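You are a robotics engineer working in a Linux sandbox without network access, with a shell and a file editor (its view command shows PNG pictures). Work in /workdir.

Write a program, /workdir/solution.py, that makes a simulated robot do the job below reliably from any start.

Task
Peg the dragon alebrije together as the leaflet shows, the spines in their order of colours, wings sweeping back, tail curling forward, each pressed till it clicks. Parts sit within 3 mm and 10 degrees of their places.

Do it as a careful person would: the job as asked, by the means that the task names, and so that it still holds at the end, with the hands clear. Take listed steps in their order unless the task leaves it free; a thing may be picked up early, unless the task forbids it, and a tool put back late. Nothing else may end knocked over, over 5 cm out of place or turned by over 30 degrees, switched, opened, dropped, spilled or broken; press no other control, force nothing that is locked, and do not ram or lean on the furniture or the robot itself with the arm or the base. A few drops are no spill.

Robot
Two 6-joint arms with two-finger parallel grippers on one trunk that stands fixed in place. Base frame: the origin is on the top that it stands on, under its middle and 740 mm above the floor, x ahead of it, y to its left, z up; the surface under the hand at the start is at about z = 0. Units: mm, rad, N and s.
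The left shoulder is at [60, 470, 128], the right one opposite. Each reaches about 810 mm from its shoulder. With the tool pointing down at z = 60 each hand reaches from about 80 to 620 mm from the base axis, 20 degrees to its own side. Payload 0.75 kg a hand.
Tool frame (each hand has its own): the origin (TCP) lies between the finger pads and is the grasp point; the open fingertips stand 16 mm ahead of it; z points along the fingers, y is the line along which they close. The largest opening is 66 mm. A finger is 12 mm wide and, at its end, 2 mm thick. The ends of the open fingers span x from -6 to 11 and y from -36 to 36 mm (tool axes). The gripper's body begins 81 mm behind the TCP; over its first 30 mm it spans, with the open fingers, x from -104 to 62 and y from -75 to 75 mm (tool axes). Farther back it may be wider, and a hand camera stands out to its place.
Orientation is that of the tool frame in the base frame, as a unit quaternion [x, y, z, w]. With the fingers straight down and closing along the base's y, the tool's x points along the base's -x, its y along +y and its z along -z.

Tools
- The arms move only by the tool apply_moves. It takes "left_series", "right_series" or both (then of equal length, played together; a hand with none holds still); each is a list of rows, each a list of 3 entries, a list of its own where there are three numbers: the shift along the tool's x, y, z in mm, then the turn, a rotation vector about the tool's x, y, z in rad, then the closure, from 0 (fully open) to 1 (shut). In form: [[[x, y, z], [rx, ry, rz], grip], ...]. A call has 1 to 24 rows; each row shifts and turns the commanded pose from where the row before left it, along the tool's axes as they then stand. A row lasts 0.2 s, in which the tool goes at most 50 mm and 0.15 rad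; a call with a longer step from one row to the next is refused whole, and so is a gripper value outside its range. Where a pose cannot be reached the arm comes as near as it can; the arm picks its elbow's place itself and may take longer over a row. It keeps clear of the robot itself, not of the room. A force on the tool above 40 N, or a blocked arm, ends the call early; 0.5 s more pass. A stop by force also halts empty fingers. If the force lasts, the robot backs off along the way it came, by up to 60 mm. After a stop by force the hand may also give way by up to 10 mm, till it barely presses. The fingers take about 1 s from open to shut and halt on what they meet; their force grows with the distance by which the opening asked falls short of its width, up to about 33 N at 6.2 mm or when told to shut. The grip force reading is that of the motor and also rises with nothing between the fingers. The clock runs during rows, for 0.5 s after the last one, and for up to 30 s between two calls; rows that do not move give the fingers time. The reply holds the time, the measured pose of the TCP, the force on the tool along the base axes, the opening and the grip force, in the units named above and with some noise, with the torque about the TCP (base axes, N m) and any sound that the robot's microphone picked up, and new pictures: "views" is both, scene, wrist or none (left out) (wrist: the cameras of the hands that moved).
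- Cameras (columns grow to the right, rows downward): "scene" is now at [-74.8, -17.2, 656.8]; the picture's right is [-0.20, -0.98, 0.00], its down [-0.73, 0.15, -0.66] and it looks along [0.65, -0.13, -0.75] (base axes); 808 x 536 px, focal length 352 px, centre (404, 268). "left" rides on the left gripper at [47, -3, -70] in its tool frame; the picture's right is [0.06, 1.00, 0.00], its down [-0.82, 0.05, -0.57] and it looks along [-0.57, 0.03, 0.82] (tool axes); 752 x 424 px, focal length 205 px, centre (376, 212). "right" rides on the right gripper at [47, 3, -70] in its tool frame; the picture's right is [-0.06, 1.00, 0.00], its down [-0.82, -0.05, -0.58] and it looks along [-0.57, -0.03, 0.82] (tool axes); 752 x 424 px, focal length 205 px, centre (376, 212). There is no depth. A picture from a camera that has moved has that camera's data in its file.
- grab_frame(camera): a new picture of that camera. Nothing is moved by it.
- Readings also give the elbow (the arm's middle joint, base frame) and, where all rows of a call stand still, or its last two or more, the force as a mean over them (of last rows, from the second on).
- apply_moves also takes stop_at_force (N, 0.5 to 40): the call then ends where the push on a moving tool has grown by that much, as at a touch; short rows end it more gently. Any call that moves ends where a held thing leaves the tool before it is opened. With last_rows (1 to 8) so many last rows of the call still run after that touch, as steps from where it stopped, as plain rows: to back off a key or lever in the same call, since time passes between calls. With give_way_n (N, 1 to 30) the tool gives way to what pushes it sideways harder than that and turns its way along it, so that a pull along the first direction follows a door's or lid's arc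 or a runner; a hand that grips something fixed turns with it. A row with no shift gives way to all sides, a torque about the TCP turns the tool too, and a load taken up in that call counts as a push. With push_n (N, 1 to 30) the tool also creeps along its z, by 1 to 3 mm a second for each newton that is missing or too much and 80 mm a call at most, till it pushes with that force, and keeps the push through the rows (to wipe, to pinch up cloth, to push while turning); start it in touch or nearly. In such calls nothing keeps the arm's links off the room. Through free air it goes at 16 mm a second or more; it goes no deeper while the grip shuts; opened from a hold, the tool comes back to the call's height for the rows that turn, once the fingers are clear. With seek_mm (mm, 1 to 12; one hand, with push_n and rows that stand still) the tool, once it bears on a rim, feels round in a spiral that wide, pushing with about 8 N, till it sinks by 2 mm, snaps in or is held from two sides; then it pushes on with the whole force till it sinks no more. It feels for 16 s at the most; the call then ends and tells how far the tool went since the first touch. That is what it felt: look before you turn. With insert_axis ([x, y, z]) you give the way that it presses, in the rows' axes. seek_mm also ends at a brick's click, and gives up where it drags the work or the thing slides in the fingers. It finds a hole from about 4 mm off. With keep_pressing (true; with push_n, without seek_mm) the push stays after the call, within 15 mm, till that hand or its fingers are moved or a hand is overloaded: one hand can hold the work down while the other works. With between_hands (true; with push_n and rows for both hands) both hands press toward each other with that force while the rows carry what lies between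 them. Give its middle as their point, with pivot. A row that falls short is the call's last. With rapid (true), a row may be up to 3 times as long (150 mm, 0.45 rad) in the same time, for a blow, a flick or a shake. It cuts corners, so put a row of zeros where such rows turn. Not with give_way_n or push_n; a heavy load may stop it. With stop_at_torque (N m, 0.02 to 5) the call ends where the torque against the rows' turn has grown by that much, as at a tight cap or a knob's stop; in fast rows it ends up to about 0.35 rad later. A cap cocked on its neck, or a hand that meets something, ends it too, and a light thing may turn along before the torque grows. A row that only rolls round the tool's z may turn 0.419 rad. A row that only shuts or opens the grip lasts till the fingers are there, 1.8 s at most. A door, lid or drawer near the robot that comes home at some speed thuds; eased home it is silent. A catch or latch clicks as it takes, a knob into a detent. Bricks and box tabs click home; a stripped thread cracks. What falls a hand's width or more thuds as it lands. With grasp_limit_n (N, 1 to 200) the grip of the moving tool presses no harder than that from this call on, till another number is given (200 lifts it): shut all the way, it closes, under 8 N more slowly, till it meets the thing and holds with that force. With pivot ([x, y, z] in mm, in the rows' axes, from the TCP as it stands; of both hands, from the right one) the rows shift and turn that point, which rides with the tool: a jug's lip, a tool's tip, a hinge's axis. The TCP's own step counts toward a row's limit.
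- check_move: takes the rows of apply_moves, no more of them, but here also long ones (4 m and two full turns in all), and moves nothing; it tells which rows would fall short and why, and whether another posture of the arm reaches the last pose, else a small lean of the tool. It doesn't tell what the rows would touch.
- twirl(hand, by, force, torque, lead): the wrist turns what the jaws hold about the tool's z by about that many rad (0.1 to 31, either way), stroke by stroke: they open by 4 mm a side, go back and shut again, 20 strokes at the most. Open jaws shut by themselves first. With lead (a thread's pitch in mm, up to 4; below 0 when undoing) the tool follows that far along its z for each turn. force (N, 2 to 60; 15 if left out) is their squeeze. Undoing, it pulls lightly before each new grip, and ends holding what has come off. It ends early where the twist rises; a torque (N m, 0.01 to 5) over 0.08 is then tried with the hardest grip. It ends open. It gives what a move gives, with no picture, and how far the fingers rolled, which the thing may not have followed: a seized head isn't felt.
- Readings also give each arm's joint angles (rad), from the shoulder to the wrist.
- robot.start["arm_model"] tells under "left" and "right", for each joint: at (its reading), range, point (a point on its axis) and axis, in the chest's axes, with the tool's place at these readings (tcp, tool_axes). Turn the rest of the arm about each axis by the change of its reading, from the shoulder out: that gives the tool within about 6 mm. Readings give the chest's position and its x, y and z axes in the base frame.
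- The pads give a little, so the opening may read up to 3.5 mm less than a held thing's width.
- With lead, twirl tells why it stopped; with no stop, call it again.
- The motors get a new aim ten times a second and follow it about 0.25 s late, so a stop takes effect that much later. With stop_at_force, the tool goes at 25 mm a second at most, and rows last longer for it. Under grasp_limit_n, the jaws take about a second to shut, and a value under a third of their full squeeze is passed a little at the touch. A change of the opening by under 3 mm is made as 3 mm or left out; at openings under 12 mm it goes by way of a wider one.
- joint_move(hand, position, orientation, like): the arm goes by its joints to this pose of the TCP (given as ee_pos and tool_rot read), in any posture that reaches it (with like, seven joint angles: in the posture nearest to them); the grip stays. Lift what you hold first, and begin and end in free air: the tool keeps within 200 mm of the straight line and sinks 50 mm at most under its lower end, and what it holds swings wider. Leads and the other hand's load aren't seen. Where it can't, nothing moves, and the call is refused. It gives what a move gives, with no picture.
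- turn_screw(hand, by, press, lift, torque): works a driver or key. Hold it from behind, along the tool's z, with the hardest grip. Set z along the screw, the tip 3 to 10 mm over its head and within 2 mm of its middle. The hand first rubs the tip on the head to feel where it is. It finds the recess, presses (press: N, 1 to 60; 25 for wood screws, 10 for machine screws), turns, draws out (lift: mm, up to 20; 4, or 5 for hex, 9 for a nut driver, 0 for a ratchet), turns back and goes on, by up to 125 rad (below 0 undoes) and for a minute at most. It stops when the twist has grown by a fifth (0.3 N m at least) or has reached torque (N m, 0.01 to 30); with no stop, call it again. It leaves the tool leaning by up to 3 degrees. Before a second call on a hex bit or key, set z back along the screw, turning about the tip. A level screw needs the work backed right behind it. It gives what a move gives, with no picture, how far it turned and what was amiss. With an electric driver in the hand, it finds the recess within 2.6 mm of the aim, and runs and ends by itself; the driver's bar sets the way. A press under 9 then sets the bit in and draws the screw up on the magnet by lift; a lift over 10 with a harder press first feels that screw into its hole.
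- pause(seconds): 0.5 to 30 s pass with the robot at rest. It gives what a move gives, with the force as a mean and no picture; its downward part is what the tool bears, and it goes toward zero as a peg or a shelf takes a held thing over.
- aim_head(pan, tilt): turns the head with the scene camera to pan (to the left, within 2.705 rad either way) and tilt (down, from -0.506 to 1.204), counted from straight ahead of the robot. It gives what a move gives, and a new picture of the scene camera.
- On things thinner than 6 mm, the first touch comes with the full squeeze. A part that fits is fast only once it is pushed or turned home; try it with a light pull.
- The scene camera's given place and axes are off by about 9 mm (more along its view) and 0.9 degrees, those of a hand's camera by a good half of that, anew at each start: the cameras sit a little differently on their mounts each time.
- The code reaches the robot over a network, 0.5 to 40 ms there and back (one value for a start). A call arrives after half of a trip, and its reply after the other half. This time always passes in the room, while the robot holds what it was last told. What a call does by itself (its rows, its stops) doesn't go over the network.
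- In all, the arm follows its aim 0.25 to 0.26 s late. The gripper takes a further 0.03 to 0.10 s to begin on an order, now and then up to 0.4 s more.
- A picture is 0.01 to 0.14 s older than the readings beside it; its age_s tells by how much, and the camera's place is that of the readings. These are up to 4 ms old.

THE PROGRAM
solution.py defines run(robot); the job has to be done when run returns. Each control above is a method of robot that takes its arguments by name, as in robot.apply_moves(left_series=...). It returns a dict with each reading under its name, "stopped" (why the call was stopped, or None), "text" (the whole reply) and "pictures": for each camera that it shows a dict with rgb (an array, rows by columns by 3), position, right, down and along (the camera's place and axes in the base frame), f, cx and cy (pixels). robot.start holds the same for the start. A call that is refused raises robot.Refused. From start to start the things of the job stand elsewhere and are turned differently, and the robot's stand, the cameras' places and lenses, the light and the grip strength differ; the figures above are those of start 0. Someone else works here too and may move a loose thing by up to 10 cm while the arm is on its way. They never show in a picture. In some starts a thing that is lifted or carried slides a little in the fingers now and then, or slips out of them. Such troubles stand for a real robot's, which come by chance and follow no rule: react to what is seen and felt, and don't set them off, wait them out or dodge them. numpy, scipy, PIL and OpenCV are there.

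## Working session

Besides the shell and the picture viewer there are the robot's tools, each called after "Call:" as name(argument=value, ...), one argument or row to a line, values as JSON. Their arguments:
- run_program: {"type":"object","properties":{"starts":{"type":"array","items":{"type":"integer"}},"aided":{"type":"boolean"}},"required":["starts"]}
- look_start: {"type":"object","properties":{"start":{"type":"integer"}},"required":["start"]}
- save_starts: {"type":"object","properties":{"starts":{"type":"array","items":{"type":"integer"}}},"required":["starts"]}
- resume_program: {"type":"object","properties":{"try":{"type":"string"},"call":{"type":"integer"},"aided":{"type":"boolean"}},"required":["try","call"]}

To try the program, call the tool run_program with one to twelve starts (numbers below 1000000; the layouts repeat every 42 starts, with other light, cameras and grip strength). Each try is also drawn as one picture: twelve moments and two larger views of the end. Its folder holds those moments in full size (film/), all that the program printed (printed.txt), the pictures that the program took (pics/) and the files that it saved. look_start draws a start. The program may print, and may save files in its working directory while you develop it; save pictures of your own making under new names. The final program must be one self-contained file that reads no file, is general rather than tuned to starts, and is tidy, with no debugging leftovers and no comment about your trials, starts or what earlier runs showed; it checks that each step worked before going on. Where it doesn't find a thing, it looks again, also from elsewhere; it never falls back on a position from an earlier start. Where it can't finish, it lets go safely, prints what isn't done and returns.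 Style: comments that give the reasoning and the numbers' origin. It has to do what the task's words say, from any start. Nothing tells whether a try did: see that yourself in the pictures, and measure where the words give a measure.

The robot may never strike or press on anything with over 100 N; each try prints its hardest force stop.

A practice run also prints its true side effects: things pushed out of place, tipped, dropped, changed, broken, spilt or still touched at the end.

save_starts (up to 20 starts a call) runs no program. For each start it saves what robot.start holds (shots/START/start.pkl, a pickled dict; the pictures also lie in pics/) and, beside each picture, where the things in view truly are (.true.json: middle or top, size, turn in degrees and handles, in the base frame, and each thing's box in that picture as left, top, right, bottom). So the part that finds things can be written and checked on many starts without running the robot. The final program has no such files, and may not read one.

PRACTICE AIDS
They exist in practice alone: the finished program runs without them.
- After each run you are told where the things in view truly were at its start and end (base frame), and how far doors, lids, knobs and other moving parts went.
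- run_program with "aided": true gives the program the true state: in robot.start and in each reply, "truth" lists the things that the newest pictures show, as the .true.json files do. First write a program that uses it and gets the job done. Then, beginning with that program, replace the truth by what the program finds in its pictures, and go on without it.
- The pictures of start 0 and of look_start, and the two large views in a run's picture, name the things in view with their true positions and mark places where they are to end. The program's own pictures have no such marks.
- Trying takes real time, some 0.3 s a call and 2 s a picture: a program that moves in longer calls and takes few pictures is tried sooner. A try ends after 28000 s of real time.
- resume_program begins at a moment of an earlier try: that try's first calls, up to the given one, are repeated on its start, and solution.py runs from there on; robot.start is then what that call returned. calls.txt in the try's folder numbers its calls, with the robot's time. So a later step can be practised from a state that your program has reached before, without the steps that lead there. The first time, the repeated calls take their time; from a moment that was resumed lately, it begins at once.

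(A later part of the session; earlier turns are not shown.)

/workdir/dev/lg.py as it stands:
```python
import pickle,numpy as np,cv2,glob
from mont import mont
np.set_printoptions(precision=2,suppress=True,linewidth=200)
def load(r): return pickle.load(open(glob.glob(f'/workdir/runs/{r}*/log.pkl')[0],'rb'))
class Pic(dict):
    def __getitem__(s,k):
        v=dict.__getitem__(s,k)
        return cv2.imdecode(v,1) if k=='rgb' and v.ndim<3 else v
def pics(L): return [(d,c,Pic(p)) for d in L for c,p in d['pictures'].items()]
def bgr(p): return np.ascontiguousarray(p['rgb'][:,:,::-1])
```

```bash
cd /workdir && sed -n 1,480p src/e_job.py
```

```text
# ---------------------------------------------------------------------------
# The job
# ---------------------------------------------------------------------------

CRUISE = 255.0  # at this height of the TCP, a carried peg passes 20 mm over the finished dragon
# A slot takes a tip from 1.3 mm off. Along the pads (x), where the part can slide, the search goes wider,
# and first toward the head, since a top-heavy part slips toward the tail.
FEELING = ((0, 0), (0, 0), (-2, 0), (2, 0), (-4, 0), (0, 1.6), (0, -1.6), (4, 0),
           (2, 1.6), (-2, -1.6), (2, -1.6), (-2, 1.6), (-6, 0), (6, 0))
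FORCES = 8, 13, 18, 24, 30  # N. Pegs differ in what they take; 30 is the most that the robot pushes with


def aim(point, yaw, pitch, distance):
    """Tool pose that shows a point in the free part of the hand's picture, above the fingers."""
    T = turn(z=yaw) @ DOWN @ turn(y=pitch)
    return shift(*(point - carry(T, np.array([47, 0, -70]) + distance * np.array([-np.sin(0.31), 0, np.cos(0.31)])))) @ T


def gripped(T, grasp, tool):
    """Pose in the tool frame of a part at T on which the fingers have shut, near the meant grasp.

    The pads centre the part and lay it flat; along them it stays as it was.
    """
    return inv(grasp @ from6(to6(inv(T @ grasp) @ tool) * [1, 0, 1, 0, 1, 0]))


class Job:
    def __init__(self, robot):
        self.rig, self.parts = Rig(robot), leaflet_steps()
        self.left, self.right = self.rig.arms
        self.paint = self.leaflet = self.overview = None
        self.bias = np.zeros(2)  # how far the head camera misplaces things
        self.holder = None  # the arm that holds the rump down

    # ----- where things are -----

    def other(self, arm):
        return self.right if arm is self.left else self.left

    def arm_for(self, part):
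        return getattr(self, part.hand)

    def on_board(self, board):
        return [p for p in self.parts if p.board == board and p.state == "board"]

    def empty_sockets(self, board):
        return [p.socket for p in self.parts if p.board == board and p.state != "board"]

    def dragon_balls(self, D, parts=None):
        parts = [p for p in self.parts if p.state in ("slot", "home")] if parts is None else parts
        return np.concatenate([placed(D, DRAGON)] + [placed(p.seated(D), p.balls) for p in parts])

    def board_balls(self, board):
        B = self.rig.place(board)
        return np.concatenate([placed(B, BOARD_BALLS)] + [placed(p.standing(B), p.balls) for p in self.on_board(board)])

    def tall_balls(self):
        return POLE if self.leaflet is None else np.r_[POLE, placed(self.leaflet, LEAFLET)]

    def all_balls(self, arm):
        """All that is in an arm's way; with None, all but the arms."""
        return np.concatenate([self.tall_balls(), self.dragon_balls(self.rig.place("dragon"))]
                              + [self.board_balls(board) for board in ("left board", "right board")]
                              + [arm_balls(other, other.tool()) for other in self.rig.arms if arm not in (None, other)])

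    def rough_place(self, view, cues, thing, around, within, swing):
        if thing == "dragon":
            rating, T = search(view, dragon_template(cues), around, within, swing)
        else:
            spots = [(*p.socket, 36) for p in self.on_board(thing)]
            spots += [(p.socket[0] + 30, p.socket[1], 80) for p in self.on_board(thing) if p.top[1] > 80]
            rating, T = search(view, board_template(cues, np.array(spots).reshape(-1, 3)), around, within, swing)
        dbg('rough', thing, round(rating, 2), T[:2, 3], np.degrees(yaw_of(T)))
        return T if rating > 0.45 else None

    def survey(self):
        """Find everything with the head camera, the arms out of its way."""
        missing, found = {"dragon": 0, "left board": 340, "right board": -340}, {}
        for pan, tilt in ((0, 1.0), (0.5, 0.85), (-0.5, 0.85)):
            picture = self.rig.call("aim_head", pan=pan, tilt=tilt)["pictures"]["scene"]
            view = View(picture, shift(*-self.bias) @ camera_pose(picture))
            cues = Cues(view)
            if pan == 0:
                self.overview = view
                rating, T = search(view, leaflet_template(cues), on_table(450, 0, -np.pi / 2), 280, 1.0)
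                self.leaflet = T if rating > 0.25 else self.leaflet
            for thing, y in list(missing.items()):
                # At first a thing may be turned any way; later it has at most been pushed aside.
                around, within, swing = ((on_table(300, y, 0), 300, np.pi) if self.paint is None
                                         else (self.rig.place(thing), 200, 1.2))
                T = self.rough_place(view, cues, thing, around, within, swing)
                if T is not None:
                    found[thing] = T
                    del missing[thing]
            if not missing:
                return found
        if self.paint is None:
            raise Trouble("not found: " + ", ".join(missing))
        return found

    def observe(self, arm, thing, picture=None):
        """Measure a thing's place in a hand picture. Returns its pose as seen, or None."""
        picture = arm.look() if picture is None else picture
        view, T, spread = arm.view(picture), self.rig.place(thing), self.rig.spread(arm, thing)
        unsure = np.hypot(*spread[:2]) > 25
        if thing != "dragon":
            found = fit_board(view, T, spread, 34 if unsure else 14, self.empty_sockets(thing))
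        elif self.paint is not None:
            found = self.paint.fit(view, T, spread, 50 if unsure else 12)
        else:
            found = fit_slots(view, T, spread)
            if found is None and unsure:  # from afar, head and rump look much alike
                found = fit_slots(view, T @ turn(z=np.pi), spread)
                if found is not None:
                    self.rig.forget(thing, T @ turn(z=np.pi))
        if found is None:
            dbg('NOT SEEN', thing)
            return None
        seen = inv(view.pose) @ found[0]
        flat = self.rig.update(arm, thing, seen, found[1])
        dbg(arm.name, thing, 'innov', d6(inv(T) @ found[0]), flat, '->', self.rig.state[self.rig.THINGS[thing]] * [1, 1, 57.3])
        return arm.camera() @ seen if flat else None

    # ----- getting about -----

    def travel(self, arm, goal, look=False):
        """Up, across and down to a pose, round the leaflet, the pole and the other arm."""
        def raised(T):
            top = arm.towards(T, CRUISE - T[2, 3])
            inward = np.r_[arm.shoulder[:2] - T[:2, 3], 0] / np.linalg.norm(arm.shoulder[:2] - T[:2, 3])
            high = [shift(*(d * inward + [0, 0, max(CRUISE - T[2, 3], 0)])) @ T for d in range(0, 100, 5)]
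            return [top, next((T for T in high if arm.slack(T) > 0), top)]

        if np.linalg.norm(to6(inv(arm.tool()) @ goal) * [1, 1, 0, 100, 100, 100]) < 25:
            return arm.move(goal, look=look).get("pictures", {}).get(arm.name)
        balls, goal = self.all_balls(arm), arm.reading_for(goal)
        up, down = raised(arm.command), raised(goal)[::-1]
        a, b = arm.joints(up[1]), arm.joints(down[0])
        best = -np.inf, None
        # Ways by one or two corners, each drawn in toward the shoulder.
        for corners in [()] + [((share, radius),) for radius in (400, 330, 260) for share in (0.5, 0.8, 0.2)] + [
                ((0, radius), (1, radius)) for radius in (400, 330, 260)]:
            via = []
            for share, radius in corners:
                q = a + share * (b - a)
                via.append(frame(arm.forward(q)[:3, :3], [*(arm.shoulder[:2] + radius * np.array([np.cos(q[0]), np.sin(q[0])])), CRUISE]))
            poses = arm.path(up[1], via + down[:1], 40, 0.25) + down[:1]
            room = min(min(clearance(arm, T, balls, arm.opening), 400 * (arm.slack(T) + 0.1)) for T in poses)
            if room > best[0] + 3:
                best = room, via
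            if room > 30:
                break
        dbg('  travel', arm.name, goal[:3, 3], 'room', round(best[0]), len(best[1]))
        reply = arm.play(arm.rows(up + best[1] + down + [goal]) + arm.still(1), look=look)
        return reply["pictures"][arm.name] if look else None

    def park(self, arm):
        goal = shift(290, arm.shoulder[1], 300) @ DOWN
        if np.linalg.norm(arm.read[:3, 3] - goal[:3, 3]) > 40:
            self.travel(arm, goal)

    def look_at(self, arm, point, yaw, pitch, distance):
        """A picture of a point from the free pose that comes nearest to the one asked for."""
        balls = self.all_balls(arm)
        changes = [(0.26 * i, 0.15 * j, 30 * k) for i in range(-11, 13) for j in range(-6, 3) for k in range(3)]
        for turned, tilted, farther in sorted(changes, key=lambda c: 0.4 * abs(c[0]) + abs(c[1]) + c[2] / 150):
            T = aim(point, yaw + turned, pitch + tilted, distance + farther)
            if arm.slack(T) > 0.08 and np.hypot(*(T[:2, 3] - arm.shoulder[:2])) > 150 and clearance(arm, T, balls, 66) > 30:
                return self.travel(arm, T, look=True)
        raise Trouble(f"the {arm.name} hand has no place to look from")

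    def across(self, arm, T):
        """The hand's yaw that lays a thing's length across the picture, with the camera on the near side."""
        out = np.arctan2(*(T[:2, 3] - arm.shoulder[:2])[::-1])
        return min((yaw_of(T) + side * np.pi / 2 for side in (-1, 1)), key=lambda yaw: abs(wrap(yaw - out)))

    # ----- getting to know the robot and the things -----

    def calibrate(self, rough, aside):
        """Look at the dragon and its own board with each hand, and learn the arms' errors from that."""
        self.rig.reset()
        for thing, T in rough.items():
            self.rig.forget(thing, T)
        paint, sightings, spines = Paint(), 0, []
        for arm in sorted(self.rig.arms, key=lambda arm: np.linalg.norm(arm.shoulder - rough["dragon"][:3, 3])):
            board, shots, boards = arm.name + " board", [], []
            # Views from differing sides and slants tell the joints' offsets from the camera's.
            for x, turned, pitch in ((-40, 0, 0.15), (30, 0, 0.15), (-10, -0.5 * arm.side, -0.35)):
                D = self.rig.place("dragon")
                picture = self.look_at(arm, carry(D, [x, 0, 100]), self.across(arm, D) + turned + aside, pitch, 175)
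                shots.append((picture, arm.opening))
                seen = self.observe(arm, "dragon", picture)
                if seen is not None:
                    paint.learn(arm.view(picture), seen)
                    sightings += 1
            for turned, pitch, opening in ((0, 0, 66), (np.pi / 2, 0, 40), (0, -0.4, 66)):
                B = self.rig.place(board)
                arm.open_to(opening)
                picture = self.look_at(arm, carry(B, [0, 0, 18]), yaw_of(B) + turned + aside, pitch, 210)
                shots.append((picture, arm.opening))
                seen = self.observe(arm, board, picture)
                if seen is not None:
                    boards.append((arm.view(picture), seen))
            self.park(arm)
            fingers = find_fingers([(View(picture, arm.mount, arm.zoom), opening) for picture, opening in shots])
            if fingers is None or len(boards) < 2 or sightings < 2:
                raise Trouble(f"the {arm.name} camera did not make out its fingers, its board and the dragon")
            arm.fingers = inv(arm.mount) @ fingers
            dbg('fingers', d6(fingers), 'cal', np.degrees(self.rig.state[arm.errors][:6]))
            if arm is self.left:
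                self.sort_spines(boards)
        return paint

    def sort_spines(self, boards):
        """Give each colour the socket in which it stands."""
        shown = np.zeros((7, 7))
        for view, B in boards:
            cues = Cues(view)
            uv = view.project([np.c_[lattice(x + np.arange(-5, 6), y + np.arange(-2, 3)), np.full(55, 40)]
                               for x, y in SPINE_SOCKETS], B)
            shown += [view.sample(uv, np.float32(cues.paint * np.exp(-(cues.hue_off(hue) / 16) ** 2))).mean(1)
                      for hue in HUES.values()]
        colours, sockets = linear_sum_assignment(shown, maximize=True)
        dbg('colours', sockets, shown[colours, sockets])
        for part, socket in zip(self.parts, sockets):
            part.socket = SPINE_SOCKETS[socket]

    def has_moved(self, thing, before):
        """Whether a thing looks different in two head pictures taken alike."""
        balls = self.dragon_balls(self.rig.place(thing)) if thing == "dragon" else self.board_balls(thing)
        uv = before.project(balls[::3, None, :3] + np.pad(lattice(range(-12, 13, 3), range(-12, 13, 3)), ((0, 0), (0, 1))))
        old, new = (view.sample(uv[before.holds(uv)]) for view in (before, self.overview))
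        share = np.mean(np.abs(old - new * old.mean(0) / new.mean(0)).max(1) > 40)
        dbg('changed', thing, round(share, 3))
        return share > 0.05

    def prepare(self):
        """A thing that is moved during the calibration would spoil it, so it is then done again."""
        for arm in self.rig.arms:
            arm.move(shift(290, arm.shoulder[1], 300) @ DOWN)
        rough = self.survey()
        for aside in (0, 0.3, -0.3, 0.6, -0.6):
            before = self.overview
            try:
                paint = self.calibrate(rough, aside)
            except Trouble as trouble:
                print(trouble)
                dbg('TROUBLE', trouble)
                paint = None
                self.get_clear()
            again = self.survey()
            if paint is not None and not any([self.has_moved(thing, before) for thing in rough]):
                break
            rough = again
        if paint is None:
            raise Trouble("the cameras could not be calibrated")
        self.paint = paint
        self.bias = np.median([T[:2, 3] - self.rig.place(thing)[:2, 3] for thing, T in rough.items()], axis=0)
        if self.leaflet is not None:
            self.leaflet = shift(*-self.bias) @ self.leaflet

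    # ----- the dragon's place -----

    def needs_hold(self, part):
        """The head overhangs the front legs: a push of 10 N there tips the dragon."""
        return bool(SLOTS[part.slot, 0] < -60)

    def grasps(self, part):
        return part.grasps if part.hold is None else [inv(part.hold.pose)]

    def best_grasp(self, part, D, arm=None):
        """The most room (mm) that a grasp has at the board and at the dragon, and that grasp."""
        arm, tall = arm or self.arm_for(part), self.tall_balls()
        helper = self.other(arm)
        if self.needs_hold(part):
            tall = np.r_[tall, arm_balls(helper, D @ BACK)]
        earlier = self.dragon_balls(D, self.parts[:self.parts.index(part)])
        options = []
        for grasp in self.grasps(part):
            put = part.seated(D) @ grasp
            room = min(clearance(arm, put, tall), 150 * arm.slack(shift(z=65) @ put), 200 * (3.02 - abs(arm.joints(put)[5] - self.rig.state[arm.errors][5])))
            if self.needs_hold(part):
                room = min(room, 150 * helper.slack(shift(z=60) @ D @ BACK), clearance(helper, D @ BACK, self.tall_balls()))
            if part.state == "board":
                take = part.standing(self.rig.place(part.board)) @ grasp
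                fixed = room_at(arm, take, self.tall_balls())
                room = min(room, clearance(arm, take, np.r_[earlier, tall[len(self.tall_balls()):]]), np.inf if fixed > 0 else fixed)
                options.append((min(room, fixed, 25) - 1e-3 * len(options), room, grasp))
            else:
                options.append((room, room, grasp))
        return max(options, key=lambda option: option[0])[1:]

    def plan_room(self, part, margin, squeeze=0):
        """A slide to a place that suits this part and the others of its stage, if possible the next stage too."""
        stages = [[p for p in self.parts[k:m] if p.state in ("board", "hand")] for k, m in ((0, 7), (7, 11), (11, 14))]
        now = next(k for k, stage in enumerate(stages) if part in stage)
        stages = [[p for p in stages[now] if p.hand == part.hand]] + [stage for stage in stages[now + 1:] if stage]

        def reach(stage, D):
            """Least slack of the arms' joints over the ends of a stage."""
            slacks = [np.max([self.arm_for(p).slack(p.seated(D) @ shift(z=65) @ grasp) for grasp in self.grasps(p)], axis=0)
                      for p in (stage[0], stage[-1])]
            helper = self.other(self.arm_for(stage[0]))
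            return np.min(slacks + [helper.slack(D @ shift(z=60) @ BACK)] * self.needs_hold(stage[0]), axis=0)

        def beyond(D):
            return len(stages) > 1 and reach(stages[1], D) < 0.8 * margin / 150

        def wanted(D):
            own = reach(stages[0], D)
            return np.where(own > margin / 150, 600 * np.maximum(0.4 - own, 0), np.inf) + 500 * beyond(D)  # a bent arm is stiffer

        def fault(D):
            if any(self.best_grasp(p, D)[0] < margin for p in stages[0][::-1]):
                return np.inf
            if len(stages) == 1 or beyond(D):
                return 0
            return 500 * any(self.best_grasp(p, D)[0] < 0.8 * margin for p in stages[1][::-1])

        free = [arm for arm in self.rig.arms if not any(p.state == "hand" and self.arm_for(p) is arm for p in self.parts)]
        taken = {p.name for p in self.parts if p.state in ("slot", "home")}
        grasps = [RUMP] * ("tail" not in taken) + [SNOUT_LEANING if "horn" in taken else SNOUT]
        plates = np.array([[*arm.shoulder[:2], 0, 125] for arm in self.rig.arms])
        tall = self.tall_balls()
        low = np.r_[tall[tall[:, 2] < 190], plates, self.board_balls("left board"), self.board_balls("right board")]
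        holds = [(arm, grasp) for arm in free for grasp in grasps]
        low, tall = (balls - [0, 0, 0, squeeze] for balls in (low, tall[tall[:, 2] > 125]))
        return holds and plan_slide(self.rig.place("dragon"), low, tall, holds, wanted, fault)

    def slide(self, arm, grasp, poses):
        planned = self.rig.place("dragon")
        self.park(self.other(arm))
        arm.open_to(66)
        self.approach(arm, "dragon", lambda: arm.towards(self.rig.place("dragon") @ grasp, 85))
        if np.linalg.norm(to6(inv(planned) @ self.rig.place("dragon")) * [1, 1, 0, 0, 0, 150]) > 25:
            raise Trouble("the dragon is not where the slide was planned from")
        target = self.rig.place("dragon") @ grasp
        arm.move(arm.towards(target, 60), shift(z=20) @ target, stride=20)
        arm.hover(target, np.zeros(3), 2.5)
        arm.open_to(fork(grasp))
        dbg('dragon grip', arm.opening, arm.force)
        start, lag = arm.tool(), inv(arm.read) @ arm.command
        goals = [D @ inv(planned) @ start for D in poses]
        try:
            commands = [arm.reading_for(T) @ lag for T in goals]
            arm.shove(commands)
            # The load leaves the hand up to 15 mm behind: make that up, then take the strain off the arm.
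            behind = np.clip(goals[-1][:2, 3] - arm.tool()[:2, 3], -15, 15)
            dbg('slid', behind, d6(inv(goals[-1]) @ arm.tool()), arm.force, arm.opening)
            arm.shove([shift(*share * behind) @ commands[-1] for share in (1, 1, 0.2)])
        finally:
            self.rig.forget("dragon", arm.tool() @ inv(start) @ self.rig.place("dragon"))
            arm.open_to(66)
            picture = arm.rise(100, look=True)["pictures"][arm.name]
        if self.observe(arm, "dragon", picture) is None:
            self.locate(arm, "dragon")
        dbg('slid off by', d6(inv(poses[-1]) @ self.rig.place("dragon")))

    def make_room(self, part):
        """Slide the dragon until the hands reach this part's slot and those of its stage."""
        unfinished = False
        for _ in range(12):
            stage = [p for p in self.parts if p.state in ("board", "hand") and self.arm_for(p) is self.arm_for(part)
                     and self.needs_hold(p) == self.needs_hold(part)]
            room = min(self.best_grasp(p, self.rig.place("dragon"))[0] for p in stage)
            dbg('room', part.name, round(room))
            if room > 8 and not unfinished:
                return
            self.hold_down(None)
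            # The balls are drawn generously: where there is no way between them, they are made smaller.
            legs = self.plan_room(part, 22) or room <= 8 and (self.plan_room(part, 16, 7) or self.plan_room(part, 11, 14))
            if not legs:
                break
            # The dragon strays a little from the plan, so it is looked at again after each stretch.
            (arm, grasp), poses = legs[0]
            count = len(poses) if len(poses) < 13 else 9
            unfinished = len(legs) > 1 or count < len(poses)
            dbg('SLIDE', arm.name, grasp[0, 3], [len(leg[1]) for leg in legs], poses[count - 1][:2, 3], np.degrees(yaw_of(poses[count - 1])))
            self.slide(arm, grasp, poses[:count])
        if self.best_grasp(part, self.rig.place("dragon"))[0] < 0:
            raise Trouble(f"there is no room to work on the {part.name}")

    def locate(self, arm, thing, *guesses):
        """Look for a thing from well above, and from other sides if need be: at the guessed places, then at its own."""
        places = [*guesses, self.rig.place(thing)]
        point = carry(places[0], [0, 0, 100 if thing == "dragon" else 18])
        for turned in (0, 0.8, -0.8):
            picture = self.look_at(arm, point, self.across(arm, places[0]) + turned, 0, 220)
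            for T in places:
                self.rig.forget(thing, T)
                if self.observe(arm, thing, picture) is not None:
                    return
        raise Trouble(f"the {thing} is not where it was")

    def approach(self, arm, thing, goal):
        """Go to a pose over a thing, goal(), and see that the thing is still there."""
        located = False
        for _ in range(3):
            picture = self.travel(arm, goal(), look=True)
            self.check_hold(arm, picture)
            if self.observe(arm, thing, picture) is None and not located:
                self.locate(arm, thing)  # if it does not show from the work pose, this look has to do
                located = True
            elif np.linalg.norm((goal() - arm.tool())[:2, 3]) < 25:
                return
        raise Trouble(f"the {arm.name} hand does not get over the {thing}")

    # ----- one part -----

    def check_grip(self, part):
        """Fingers that have shut on nothing have lost their part."""
        if part.state in ("hand", "by its peg") and self.arm_for(part).opening < 2.5:
            part.state, part.hold = "lost", None

    def check_hold(self, arm, picture):
        """See how the part in this hand, if any, lies there now."""
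        for part in self.parts:
            if part.state == "hand" and self.arm_for(part) is arm:
                self.check_grip(part)
                if part.state == "lost":
                    raise Trouble(f"the {part.name} has slipped out")
                recognised = part.hold.follow(arm.own_view(picture))
                dbg('  held', round(part.hold.quality, 2), part.hold.slide * [1, 57.3], d6(inv(part.hold.first) @ part.hold.pose @ shift(z=-PEG))[[0, 2, 4]] + [0, PEG, 0], arm.opening)
                if not recognised:
                    raise Trouble(f"the {part.name} has shifted in the fingers")

    def grip(self, part, grasp):
        """Shut the fingers on a part that stands on its board. Returns how it then lies between them."""
        arm = self.arm_for(part)

        def target(height):
            return shift(z=height) @ part.standing(self.rig.place(part.board)) @ grasp

        arm.open_to(part.opening)
        clear = max(p.top[1] for p in self.on_board(part.board)) + 45 - grasp[2, 3]
        self.approach(arm, part.board, lambda: target(max(clear, 85)))
        arm.move(target(clear), target(40), stride=20)
        before = target(0)
        self.observe(arm, part.board)
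        if np.linalg.norm(to6(inv(before) @ target(0)) * [1, 1, 0, 0, 0, 100]) > 4:  # a twisted peg would jam
            raise Trouble(f"two looks at the {part.board} do not agree")
        arm.hover(target(0), np.zeros(3), 0.9)
        try:
            picture = arm.open_to(0, look=True)["pictures"][arm.name]
            dbg('closed', arm.opening, arm.force, d6(inv(target(0)) @ arm.tool()))
            if abs(arm.opening - part.thickness + 1) > 3:
                raise Trouble(f"the {part.name} is not between the fingers")
        except Trouble:
            arm.open_to(part.opening)
            raise
        return Hold(part, gripped(part.standing(self.rig.place(part.board)), grasp, arm.tool()), arm.own_view(picture))

    def draw_out(self, arm):
        """A hand cannot work right beside its arm's foot. Where a part stands there, draw its board outward by another."""
        board = arm.name + " board"
        for _ in range(2):
            B, parts = self.rig.place(board), self.on_board(board)
            room = {p: foot_clearance(arm, p.standing(B) @ p.grasps[0], p.opening) for p in parts}
            handles = [p for p in parts if room[p] > 12]
            if not handles or min(room.values()) > 4:
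                return
            way = min(parts, key=room.get).standing(B)[:2, 3] - arm.shoulder[:2]
            way *= min(15 - min(room.values()), 22) / np.linalg.norm(way)  # twice that is still under 5 cm
            # A pull in line with the board's middle turns it least.
            part = min(handles, key=lambda p: abs(np.linalg.det([(p.standing(B) - B)[:2, 3], way])))
            others = np.r_[self.tall_balls(), self.dragon_balls(self.rig.place("dragon"))]
            self.hold_down(None)
            self.park(self.other(arm))
            self.grip(part, max(part.grasps, key=lambda grasp: min(room_at(arm, part.standing(B) @ grasp, others), 25)))
            start = arm.tool()
            try:
                for _ in range(2):  # the second time makes up what friction has kept back
                    arm.shove([shift(*np.r_[way, 0] + (start - arm.tool())[:3, 3]) @ arm.command])
                    dbg('DRAWN', part.name, way, (arm.tool() - start)[:3, 3], arm.force, arm.opening)
            finally:
                self.rig.forget(board, shift(*(arm.tool() - start)[:2, 3]) @ self.rig.place(board))
                arm.open_to(part.opening)
            arm.rise(100)
            self.locate(arm, board)
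```

```bash
cd /workdir && sed -n 481,961p src/e_job.py
```

```text
    def pick(self, part):
        arm = self.arm_for(part)
        self.rig.clicked = False
        part.hold = self.grip(part, self.best_grasp(part, self.rig.place("dragon"))[1])
        part.state, part.dots = "hand", part.hold.dots
        start, board = arm.tool(), inv(arm.tool()) @ self.rig.place(part.board)
        if part.lean:  # a leaning peg binds in its socket
            peg = part.standing(self.rig.place(part.board)) @ shift(z=-PEG / 2)
            arm.jump(peg @ turn(y=-part.lean / 2) @ inv(peg) @ arm.command)
        picture = arm.rise(80, look=True)["pictures"][arm.name]
        self.rig.touch(part.board)
        self.check_hold(arm, picture)
        lying, lifted = (stands_out(arm.view(picture), T) for T in (self.rig.place(part.board), arm.tool() @ board))
        dbg('  board', round(1000 * lying), round(1000 * lifted))
        if lifted < lying + 0.01:
            self.observe(arm, part.board, picture)
            return
        arm.move(shift(z=4) @ start, stride=6)
        self.rig.forget(part.board)
        # Where the board has dropped off on the way down, the peg now stands on top of it, and the part is kept.
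        if arm.tool()[2, 3] < start[2, 3] + 9:
            arm.open_to(part.opening)
            part.state, part.hold = "board", None
        raise Trouble(f"the board came up with the {part.name}")

    def insert(self, part):
        """Set the peg half way into its slot, feeling round where it meets the rim."""
        arm = self.arm_for(part)

        def target(x, y, height):
            return part.seated(self.rig.place("dragon")) @ shift(x, y, height + PEG) @ inv(part.hold.pose)

        def depth():
            return PEG - (inv(part.seated(self.rig.place("dragon"))) @ arm.tool() @ part.hold.pose)[2, 3]

        # Where the camera would look past an end of the dragon, the first look is taken from nearer its middle.
        eye = carry(inv(self.rig.place("dragon")) @ target(0, 0, 0), [47, 0, -70])[0]
        self.approach(arm, "dragon", lambda: target(np.clip(eye, -140, 130) - eye, 0, 64))
        arm.move(target(0, 0, 55), target(0, 0, 24), stride=20)
        for x, y in FEELING:
            picture = arm.look()
            self.check_hold(arm, picture)
            self.observe(arm, "dragon", picture)
            arm.hover(target(x, y, 4), carry(part.hold.pose, [0, 0, -PEG]), 0.55)
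            step, free = depth() - 3.5, min(arm.force[2], 5)
            log = [depth()]  # dbg(
            # The rim stops the tip at a depth of about 1 mm; friction alone may hold the arm up too.
            for _ in range(7):
                arm.jump(shift(z=step) @ arm.command)
                log += [depth(), arm.force[2]]  # dbg(
                step = -2
                if depth() > 6.5 or arm.force[2] > free + (4 if depth() < 4 else 8):
                    break
            dbg('PECK', part.name, (x, y), round(free), np.array(log))
            self.rig.touch("dragon")
            if depth() > 6.5 or self.rig.clicked:
                return
            part.hold.knock()
            arm.rise(25)
        raise Trouble(f"the {part.name} did not find its slot")

    def push(self, part, forces, floor, plumb=False):
        """Press harder and harder until a click, or until the TCP is less than floor mm over the slot. Then let go."""
        arm = self.arm_for(part)
        command, start = arm.command, arm.tool()
        # Straight down, a push near either end would tip the dragon. It is slanted toward the middle of the feet
        # (x = 30), by 20 degrees at the tail, which is still too little to slide them.
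        slant = 0 if self.holder or plumb else (30 - SLOTS[part.slot, 0]) / 310
        way = (inv(start) @ self.rig.place("dragon"))[:3, :3] @ [slant, 0, -1] / np.hypot(slant, 1)
        self.rig.touch("dragon")
        try:
            for force in forces:
                if self.rig.clicked or arm.tool()[2, 3] < SLOTS[part.slot, 2] + floor:
                    break
                # The soft arm gives sideways under load, which cocks a part that is pressed on top: steer that back.
                back = plumb * np.clip((inv(arm.tool()) @ start)[:3, 3], [-3, -3, 0], [3, 3, 0])
                arm.play([[back.round(1).tolist(), [0, 0, 0], arm.grip]] + arm.still(5),
                         push_n=force, insert_axis=way.round(3).tolist())
                dbg('  press', force, round(start[2, 3] - arm.tool()[2, 3], 1), arm.force, arm.opening)
            arm.jump(command @ shift(z=(inv(start) @ arm.tool())[2, 3] + 2))
        finally:  # whatever happens, the hand must not lift the dragon by this part
            if arm.opening > 1:
                arm.open_to(part.thickness + 22)
            part.state, part.hold = "home" if self.rig.clicked else "slot", None

    def press_in_grip(self, part):
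        # The fingers begin to slip at about 24 N, and their tips are to stay 3 mm up. A horn, on which they slip
        # sooner, is only let down into its hole.
        self.push(part, () if part.name == "horn" else FORCES[:-1], 16 + 3)
        self.arm_for(part).rise(part.top[1] + 30)

    def turn_back(self, part, grasp, spin):
        """A horn may have rolled between the pads or on the hole's rim. While it is loose, that is undone."""
        arm, around = self.arm_for(part), np.r_[self.tall_balls(), arm_balls(self.holder, self.holder.tool())]
        command, start, spin = arm.command, arm.tool(), 0.8 * spin  # a little less, so as not to overshoot
        dbg('SPUN', round(np.degrees(spin)), [round(np.degrees(wrap(np.radians(t['yaw']) - yaw_of(self.rig.place('dragon'))))) for t in _LOG[-1].get('truth', []) if 'horn' in t['name'] and np.linalg.norm((t['centre'] - arm.tool()[:3, 3])[:2]) < 12])
        # Where the hand has no room to turn that way, it takes hold from further round. 3 degrees are let be.
        for ahead in (0, spin / 2, spin) if abs(spin) > 0.05 else ():
            begin, end = (inv(grasp) @ turn(z=angle) @ grasp for angle in (ahead, ahead - spin))
            if min(room_at(arm, start @ begin, around), room_at(arm, start @ end, around)) > 0:
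                if ahead:
                    arm.open_to(part.opening)
                    arm.jump(command @ begin)
                    arm.open_to(0)
                arm.jump(command @ end)
                dbg('  turned from', np.degrees(ahead), arm.opening, arm.force)
                return

    def press_on_cone(self, part):
        """A horn's point is too small to press on. Fingers that shut on its steep upper part wedge there instead."""
        arm, grasp = self.arm_for(part), shift(z=26) @ part.grasps[0]

        def target():
            return part.seated(self.rig.place("dragon")) @ grasp

        arm.open_to(part.opening)
        self.approach(arm, "dragon", lambda: shift(z=44) @ target())
        arm.hover(target(), np.array([2.5, 0, 16]), 0.9)
        picture = arm.open_to(0, look=True)["pictures"][arm.name]
        dbg('cone', arm.opening, arm.force)
        if arm.opening < 2:
            part.state = "lost"
            raise Trouble("the horn is no longer in its hole")
        self.turn_back(part, grasp, part.dots.spin(arm.own_view(picture), inv(grasp)))
        self.push(part, FORCES, 34)
        arm.rise(50)

    def press_on_top(self, part):
        """Where the part slips in the grip before it clicks, the shut fingertips press on its top."""
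        arm, grasp = self.arm_for(part), self.best_grasp(part, self.rig.place("dragon"))[1]

        def target(height, lean):
            top = part.seated(self.rig.place("dragon")) @ shift(part.top[0], 0, part.top[1]) @ turn(z=yaw_of(grasp @ DOWN)) @ DOWN
            out = (top[:2, 3] - arm.shoulder[:2]) / np.linalg.norm(top[:2, 3] - arm.shoulder[:2])
            return frame(turn(lean * out[1], -lean * out[0])[:3, :3] @ top[:3, :3], top[:3, 3]) @ shift(-2.5, 0, -18 - height)

        # Far out, a tall part's top is only reached with the wrist leaning toward the shoulder.
        lean = next((lean for lean in (0, 0.07, 0.14, 0.21) if arm.slack(target(36, lean)) > 0), 0.28)
        arm.open_to(30)
        self.approach(arm, "dragon", lambda: target(30, lean))
        arm.open_to(0)
        arm.hover(target(8, lean), np.array([2.5, 0, 18]), 0.7)
        self.push(part, FORCES, part.top[1] + 18 - 6, plumb=part.name != "tail")
        arm.rise(30)

    def hold_down(self, arm):
        """Let this arm's fingertips press the rump onto the table; with None, neither."""
        if self.holder not in (None, arm):
            holder, self.holder = self.holder, None
            self.rig.touch("dragon")
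            holder.jump(holder.command)
            holder.rise(60)
        if arm is not self.holder:
            self.park(self.other(arm))
            arm.open_to(16)
            self.approach(arm, "dragon", lambda: shift(z=60) @ self.rig.place("dragon") @ BACK)
            arm.move(shift(z=25) @ self.rig.place("dragon") @ BACK)
            arm.hover(shift(z=8) @ self.rig.place("dragon") @ BACK, np.zeros(3), 2)
            self.holder = arm
            arm.play(arm.still(6), push_n=7, keep_pressing=True)
            self.rig.touch("dragon")
            dbg('hold', arm.force, d6(inv(self.rig.place("dragon") @ BACK) @ arm.tool()))
            if np.linalg.norm((arm.tool() - self.rig.place("dragon") @ BACK)[:3, 3]) > 9:
                raise Trouble(f"the {arm.name} hand has missed the rump")

    def mount(self, part):
        arm = self.arm_for(part)
        if part.state == "board":
            self.draw_out(self.left)
            self.draw_out(self.right)
        if part.state != "slot":
            self.make_room(part)
        self.hold_down(self.other(arm) if self.needs_hold(part) else None)
        if not self.holder:
            self.park(self.other(arm))
        if part.state == "board":
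            self.pick(part)
        if part.state == "hand":
            self.insert(part)
            self.press_in_grip(part)
        if part.state == "slot" and part.name == "horn":
            self.press_on_cone(part)
        if part.state == "slot":
            self.press_on_top(part)
        if part.state != "home":
            raise Trouble(f"the {part.name} has not clicked")

    # ----- a part that has slipped -----

    def meet(self, first, options):
        """Bring one hand to where the other can come to it, both leaning as little as may be.

        Each option is a pose of the second hand in the first one's tool frame. Returns the one chosen.
        """
        second = self.other(first)
        self.park(second)
        turns = np.array([turn(z=yaw) @ turn(y=lean) @ DOWN @ turn(z=roll) for yaw, roll in lattice(*[np.arange(0, 6.2, 0.26)] * 2)
                          for lean in (0.5, 0.8, 1.1)])
        poses = np.concatenate([shift(x, y, 290) @ turns for x, y in lattice((200, 260, 320), (-60, 0, 60))])
        balls, best = self.all_balls(None), (0, None, None)
        for option in options:
            pairs = (first, poses), (second, poses @ option), (second, poses @ option @ shift(z=-100))
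            merit = np.min([np.minimum(arm.slack(T), 0.3) * (1 - T[:, 2, 2]) for arm, T in pairs], axis=0)
            # Each wrist stays on its own side.
            merit *= np.all([arm.side * (T[:, 1, 3] - arm.hand * T[:, 1, 2]) > 90 for arm, T in pairs], axis=0)
            free = (k for k in np.argsort(-merit)[:300] if all(clearance(arm, T[k], balls) > 40 for arm, T in pairs))
            k = next(free, None)
            if k is not None and merit[k] > best[0]:
                best = merit[k], poses[k], option
        if best[1] is None:
            raise Trouble("the hands have no room to meet")
        dbg('meet', first.name, round(best[0], 2), best[1][:3, 3], best[1][:3, 2], (best[1] @ best[2])[:3, 2])
        self.travel(first, best[1])
        return best[2]

    def seize(self, arm, target, width, feel=False):
        """Go ahead along the fingers to a pose and shut them on something that wide.

        With feel, they go the last 7 mm in steps, and up to 5 mm beyond, until they touch the table.
        """
        start, opening = arm.command, arm.opening
        try:
            arm.move(target @ shift(z=-20), stride=15)
            arm.hover(target @ shift(z=-7 * feel), np.zeros(3), 1.2)
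            free = min(arm.force[2], 5)
            for _ in range(4 * feel):
                if arm.force[2] < free + 4:
                    arm.jump(arm.command @ shift(z=3))
            arm.open_to(0)
            dbg('seized', arm.name, arm.opening, arm.force, d6(inv(target) @ arm.tool()))
            if abs(arm.opening - width + 1) > 3:
                raise Trouble(f"the {arm.name} fingers have missed")
        except Trouble:
            arm.open_to(opening)
            arm.play(arm.rows([start], 15))
            raise

    def take_peg(self, arm, part, T, faces):
        """Shut the fingers on the peg of a part that shows its face at about T."""
        arm.open_to(32)
        picture = self.travel(arm, T @ part.by_peg(T) @ shift(15, 0, -75), look=True)
        T = fit_faces(faces + [self.face(arm.view(picture), part)], T @ inv(part.flat), 25, (-6, 0, 6), 0.3)
        dbg('  peg', truth_off(part, T))
        grasp = part.by_peg(T)
        arm.move(T @ grasp @ shift(z=-45))
        self.seize(arm, T @ grasp, PEG_WIDTH, feel=True)
        part.state, part.hand, part.hold, part.peg = "by its peg", arm.name, None, gripped(T, grasp, arm.tool())

    def hand_over(self, part):
        """Pass a part that is held by its peg to the other hand, which takes it as from the board."""
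        giver, taker = self.arm_for(part), self.other(self.arm_for(part))
        grasp = self.best_grasp(part, self.rig.place("dragon"), taker)[1]
        grasp = shift(z=max(30 - grasp[2, 3], 0)) @ grasp  # the fingertips of the two hands stay 15 mm apart
        self.meet(giver, [part.peg @ grasp])
        taker.open_to(44)
        target = giver.tool() @ part.peg @ grasp
        self.travel(taker, target @ shift(z=-part.top[1] - 10))
        self.seize(taker, target, part.thickness)
        view = giver.view(giver.look())
        pose = gripped(giver.tool() @ part.peg, grasp, other_hand(view, taker.tool(), taker.opening))
        giver.open_to(34)
        part.state, part.hand, part.hold = "hand", taker.name, Hold(part, pose, taker.own_view(taker.look()))
        part.dots = part.hold.dots
        giver.move(giver.tool() @ shift(z=-80), stride=15)
        dbg('  handed', truth_off(part, taker.tool() @ part.hold.pose), d6(grasp @ pose))

    def relieve(self, part):
        """The other hand looks at the face of a part that has shifted in the fingers, and takes it by its peg."""
        arm, helper = self.arm_for(part), self.other(self.arm_for(part))
        # The plane between the pads is looked at from either side, from far enough to show a whole wing.
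        planes = [shift(z=15) @ frame([[0, side, 0], [0, 0, side], [1, 0, 0]]) for side in (-1, 1)]
        eye = self.meet(arm, [plane @ shift(z=165) @ DOWN for plane in planes])
        face = self.face(helper.view(self.travel(helper, arm.tool() @ eye, look=True)), part)
        T = fit_faces([face], arm.tool() @ eye @ DOWN @ shift(z=-165), 70, (0,))
        pose = inv(arm.tool()) @ T
        dbg('  examined', truth_off(part, T), d6(inv(part.hold.pose) @ pose))
        self.meet(arm, [pose @ part.by_peg(T)])
        self.take_peg(helper, part, arm.tool() @ pose, [])
        arm.open_to(36)
        arm.move(arm.tool() @ shift(z=-100), stride=15)

    def lay_down(self, part):
        """Let go of a held part on the freest spot of the table, leaning, so that it comes to lie on a face."""
        self.get_clear()
        arm = self.arm_for(part)
        balls = self.all_balls(arm)
        spots = [shift(x, arm.side * y, 28) @ DOWN @ turn(x=0.5) for x, y in lattice(range(200, 481, 40), range(100, 471, 40))]
        spot = max(spots, key=lambda T: min(room_at(arm, T, balls), foot_clearance(arm, T, 66), 90) - 0.01 * T[0, 3])
        self.travel(arm, shift(z=110) @ spot)
        try:
            arm.move(spot, stride=8, stop_at_force=6)
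        except Trouble:  # it has touched down
            pass
        part.state, part.hold = "lost", None
        arm.open_to(40)
        arm.rise(120)

    def face(self, view, part, afar=False):
        """A picture of a part, less the other parts of its colour and, from afar, all else that is painted."""
        rims = [placed(p.standing(self.rig.place(p.board)) if p.state == "board" else p.seated(self.rig.place("dragon")), p.balls)
                for p in self.parts if p.state in ("board", "slot", "home") and (afar or p.colour == part.colour)]
        # A part's balls line its rim, so they are repeated further in.
        known = [rim + share * (rim.mean(0) - rim) + [0, 0, 0, 6] for rim in rims for share in (0, 0.4, 0.8)]
        return Face(view, part, np.concatenate([self.tall_balls()] + known + [placed(self.rig.place("dragon"), DRAGON)] * afar))

    def find_fallen(self, part):
        """Look with the head, then from above the board and the dragon, and take a close look at what seems to be the part.

        Returns the hand that did so, its pictures and the part's hull, or None.
        """
        arm = self.arm_for(part)
        for thing in (None, part.board, "dragon"):
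            try:
                T = self.rig.place(thing or "dragon")
                self.park(self.other(arm))
                view = arm.view(self.look_at(arm, T[:3, 3], self.across(arm, T), 0, 340)) if thing else self.overview
                face = self.face(view, part, afar=True)
                rating, T = max((face.find(shift(310, y, 6), 300) for y in (-300, 300)), key=lambda pair: pair[0])
                dbg('fallen', thing, round(rating, 2), truth_off(part, T))
                if rating < 0.2:
                    continue
                middle = carry(T, part.rim.mean(0))
                eye = min(self.rig.arms, key=lambda arm: np.linalg.norm(arm.shoulder - middle))
                self.park(self.other(eye))
                yaw = np.arctan2(*(middle - eye.shoulder)[1::-1])
                faces = [self.face(eye.view(self.look_at(eye, middle, yaw + turned, -0.1, 200)), part) for turned in (0.9, -0.9)]
                points = hull(faces + [face] * bool(thing), middle)
                dbg('  hull', len(points), points.mean(0) if len(points) else '')
                if len(points) > 20:  # a quarter of the smallest part
                    return eye, faces, points
            except Trouble as trouble:
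                print(trouble)
        return None

    def balls_above(self, height):
        balls = self.all_balls(None)
        return balls[balls[:, 2] + balls[:, 3] > height]

    def fetch(self, part, eye, faces, points):
        """Take a fallen part by its peg, if possible with the hand that is not to mount it."""
        T = fit_faces(faces, shift(*points.mean(0)[:2]), 40, part.thickness / 2 + np.arange(0, 19, 6))
        dbg('  lies', truth_off(part, T))
        grasp, balls = T @ part.by_peg(T), self.balls_above(T[2, 3] + 3)
        room = {arm: min(foot_clearance(arm, grasp, 32), *(room_at(arm, grasp @ shift(z=z), balls) for z in (0, -75)))
                for arm in self.rig.arms}
        dbg('  room', np.array(list(room.values())))
        taker = max(room, key=lambda arm: min(room[arm], 15) + (arm is not self.arm_for(part)))
        if room[taker] < 0:
            raise Trouble(f"the {part.name} lies where no hand can take it")
        self.park(self.other(taker))
        self.take_peg(taker, part, T, faces if taker is eye else [])
        taker.rise(120)

    def plan_rake(self, points, start):
        """Arm, pose and way for fingertips that draw a part from start(way) toward free space."""
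        balls = self.balls_above(points[:, 2].min() + 8)
        near = np.r_[balls[balls[:, 2] < 190], [[*arm.shoulder[:2], 0, 125] for arm in self.rig.arms]]

        def gap(points):
            return np.min(np.linalg.norm(points[:, None, :2] - near[:, :2], axis=2) - near[:, 3])

        some, middle = points[::len(points) // 40 + 1], points.mean(0, keepdims=True)
        ways = [length * np.array([np.cos(a), np.sin(a), 0]) for length, a in lattice((50, 90, 130), np.arange(0, 6.2, 0.26))]
        ways = [way for way in ways if middle[0, 0] + way[0] > 80  # well in from the table's edge
                and min(gap(some + share * way) for share in np.linspace(0.1, 1, 8)) > min(gap(some), 6) - 2]
        for way in sorted(ways, key=lambda way: 0.1 * np.linalg.norm(way) - min(gap(middle + way), 130))[:8]:
            for lean in (0, 0.35, 0.7):
                poses = [shift(*start(way)) @ turn(z=np.arctan2(way[1], way[0]) + side) @ turn(y=lean) @ DOWN @ turn(z=roll)
                         @ shift(-2.5, 0, -18) for side, roll in lattice((-0.8, 0, 0.8), np.arange(0, 6.2, 0.52))]
                room, arm, T = max(((min(min(room_at(arm, P, balls) + 8, foot_clearance(arm, P, 0))  # the tips are thinner than their box
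                                         for P in (T, shift(*way) @ T, shift(z=70) @ T)), arm, T)
                                    for arm in self.rig.arms for T in poses if arm.slack(T) > 0),
                                   key=lambda option: option[0], default=(0, None, None))
                if room > 8 - 10 * lean:
                    dbg('RAKE', arm.name, T[:3, 3], way, lean, room)
                    return arm, T, way
        raise Trouble("there is no way to rake the fallen part clear")

    def rake(self, points):
        """Draw a fallen part toward free space under the shut fingertips, or topple one that stands on edge."""
        middle = points[np.argmin(np.linalg.norm(points - points.mean(0), axis=1))]
        on_edge = np.ptp(np.percentile(points[:, 2], (5, 95))) > 35
        arm, T, way = self.plan_rake(points, lambda way: middle - on_edge * 30 * way / np.linalg.norm(way))
        self.park(self.other(arm))
        arm.open_to(0)
        self.travel(arm, shift(z=70) @ T)
        arm.move(shift(z=0 if on_edge else 15) @ T, stride=10)
        press = {} if on_edge else {"push_n": 5, "insert_axis": (-T[2, :3]).round(3).tolist()}
        try:
            arm.play(arm.still(12), **press)
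            dbg('  down', arm.tool()[:3, 3], arm.force)
            arm.play(arm.rows([shift(*way) @ arm.command], 6), **press)
            dbg('  raked', arm.tool()[:3, 3], arm.force)
        finally:
            arm.jump(arm.read)
            arm.rise(80)

    def regain(self, part, afresh):
        """After a trouble, see what has become of the part, and get it into a proper grip again."""
        self.check_grip(part)
        arm = self.arm_for(part)
        if part.state == "hand" and (afresh or not part.hold.follow(arm.own_view(arm.look()))):
            try:
                self.relieve(part)
            except Trouble as trouble:
                print(trouble)
                dbg('TROUBLE', trouble)
                self.lay_down(part)
        if part.state in ("board", "slot", "lost"):
            found = self.find_fallen(part)
            if found:
                part.state = "lost"
                try:
                    self.fetch(part, *found)
                except Trouble:
                    if part.state == "lost":
                        self.rake(found[2])
                    raise
            elif part.state == "lost":  # it may have slid back into its socket; the next grip will tell
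                part.state, part.hand = "board", part.board.split()[0]
        if part.state == "by its peg":
            self.hand_over(part)

    # ----- the whole -----

    def get_clear(self):
        self.hold_down(None)
        for arm in self.rig.arms:
            self.park(arm)

    def recover(self):
        """Get clear, and see whether anything has been moved."""
        self.get_clear()
        for thing, T in self.survey().items():
            change = to6(inv(self.rig.place(thing)) @ T)
            dbg('survey', thing, d6(inv(self.rig.place(thing)) @ T))
            if np.linalg.norm(change[:2]) > 16 or abs(change[5]) > 0.13:
                arm = min(self.rig.arms, key=lambda arm: np.linalg.norm(arm.shoulder - T[:3, 3]))
                self.locate(arm, thing, T)
                self.park(arm)

    def persist(self, part):
        """Mount a part, taking it up again after each trouble."""
        for attempt in range(8):
            dbg('=====', part.name, part.state)
            try:
                if attempt:
                    self.recover()
                    self.regain(part, afresh=attempt == 3)  # a fresh grip shows anew how the part lies
                if part.state != "home":
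                    self.mount(part)
                return
            except Trouble as trouble:
                print(f"{part.name}: {trouble}")
                dbg('TROUBLE', trouble)

    def assemble(self):
        """The order is binding, so the work ends at a part that cannot be mounted."""
        self.prepare()
        for part in self.parts:
            self.persist(part)
            if part.state != "home":
                return

    def let_go(self):
        for part in self.parts:
            if part.state in ("hand", "by its peg"):
                self.lay_down(part)

    def work(self):
        for step in (self.assemble, self.let_go, self.get_clear):
            try:
                step()
            except Trouble as trouble:
                print(trouble)
        missing = [p.name for p in self.parts if p.state != "home"]
        print("Not done: " + ", ".join(missing) if missing else "All parts have clicked home.")


def run(robot):
    Job(robot).work()
```

```bash
cd /workdir && cat runs/079_start1051/printed.txt | head; sed -n 110,150p runs/079_start1051/calls.txt | cut -c1-110 | tr '\n' ';'; ls runs/079_start1051/pics/*.png | sed 's/.*\///' | head -60 | tr '\n' ' '; cat dev/sh.py
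```

```text
red spine: the dragon is not where it was
red spine: the red spine is not made out
red spine: the red spine lies where no hand can take it
All parts have clicked home.
110 300.4 s apply_moves;111 305.8 s apply_moves;112 307.0 s apply_moves;113 312.0 s apply_moves;114 313.5 s apply_moves;115 314.2 s apply_moves;116 315.2 s joint_move;117 316.0 s joint_move;118 317.1 s apply_moves;119 317.9 s joint_move;120 318.7 s joint_move;121 320.2 s apply_moves;122 325.1 s apply_moves;123 327.2 s apply_moves;124 328.0 s apply_moves;125 329.4 s joint_move;126 330.2 s joint_move;127 331.0 s joint_move;128 331.8 s joint_move;129 332.6 s joint_move;130 333.4 s joint_move;131 334.1 s joint_move;132 334.9 s joint_move;133 335.6 s joint_move;134 337.3 s apply_moves;135 339.1 s apply_moves;136 340.8 s apply_moves;137 341.6 s joint_move;138 342.7 s apply_moves;139 343.5 s joint_move;140 344.3 s joint_move;141 345.6 s apply_moves;142 346.8 s apply_moves;143 351.3 s apply_moves;144 352.8 s apply_moves;145 353.5 s apply_moves;146 354.5 s joint_move;147 355.4 s joint_move;148 356.2 s joint_move;149 357.0 s joint_move;150 358.3 s apply_moves;000_left.png 000_right.png 000_scene.png 004_scene.png 005_left.png 006_left.png 008_left.png 010_left.png 013_left.png 016_left.png 019_right.png 021_right.png 022_right.png 025_right.png 028_right.png 031_right.png 034_scene.png 036_left.png 039_left.png 047_left.png 055_left.png 060_right.png 075_right.png 080_left.png 081_left.png 083_left.png 084_left.png 088_scene.png 089_left.png 092_left.png 093_left.png 094_left.png 110_scene.png 111_left.png 113_left.png 114_left.png 115_left.png 132_scene.png 133_left.png 134_left.png 135_left.png 136_left.png 137_left.png 139_left.png 141_left.png 143_left.png 146_left.png 150_left.png 151_left.png 153_left.png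 173_left.png 176_left.png 181_left.png 184_left.png 185_left.png 187_left.png 207_left.png 210_left.png 215_left.png 218_left.png # sh.py run cols width crop(x0,y0,x1,y1|-) ids...
from lg import *
import sys
P=pics(load(sys.argv[1]));ids=[int(a) for a in sys.argv[5:]]
c=None if sys.argv[4]=='-' else [int(a) for a in sys.argv[4].split(',')]
mont([bgr(P[i][2])[c[1]:c[3],c[0]:c[2]] if c else bgr(P[i][2]) for i in ids],int(sys.argv[2]),int(sys.argv[3]),'/workdir/tmp/m.png',ids)
```

View /workdir/runs/079_start1051/film.png

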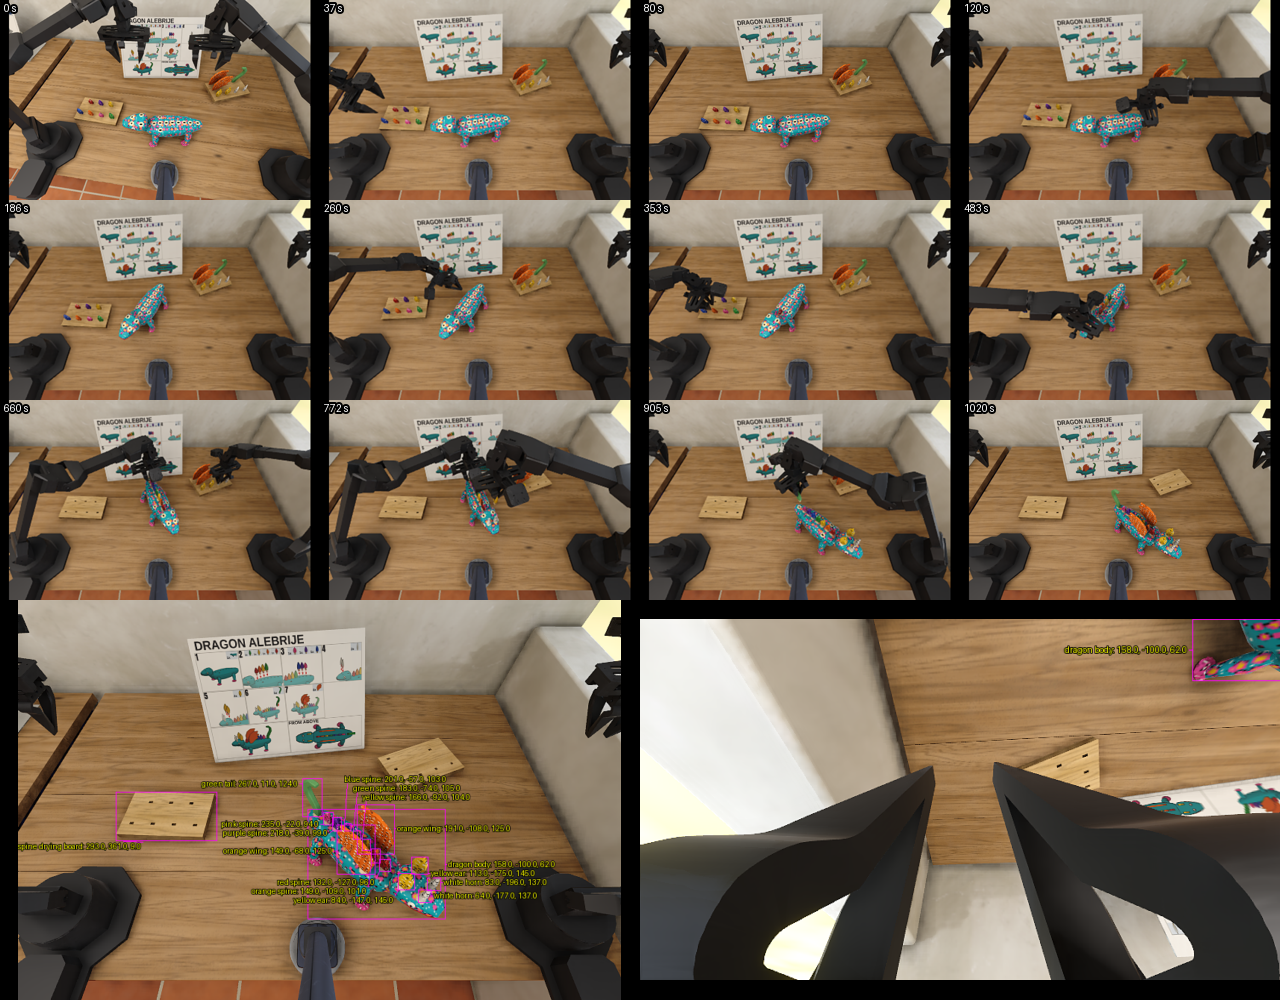

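```bash
cd /workdir && python - <<'E'
import cv2,numpy as np,glob,os
d='runs/079_start1051/pics/'
ids=['060_right','075_right','080_left','081_left','083_left','084_left','088_scene','089_left','092_left','093_left','094_left','110_scene','111_left','113_left','114_left','115_left','132_scene','133_left']
ims=[]
for i in ids:
    im=cv2.resize(cv2.imread(d+i+'.png'),(500,290));cv2.putText(im,i,(5,20),0,0.7,(0,255,255),2);ims.append(im)
cv2.imwrite('tmp/m.png',np.vstack([np.hstack(ims[k:k+3]) for k in range(0,18,3)]))
E
```

```text
(no output)
```

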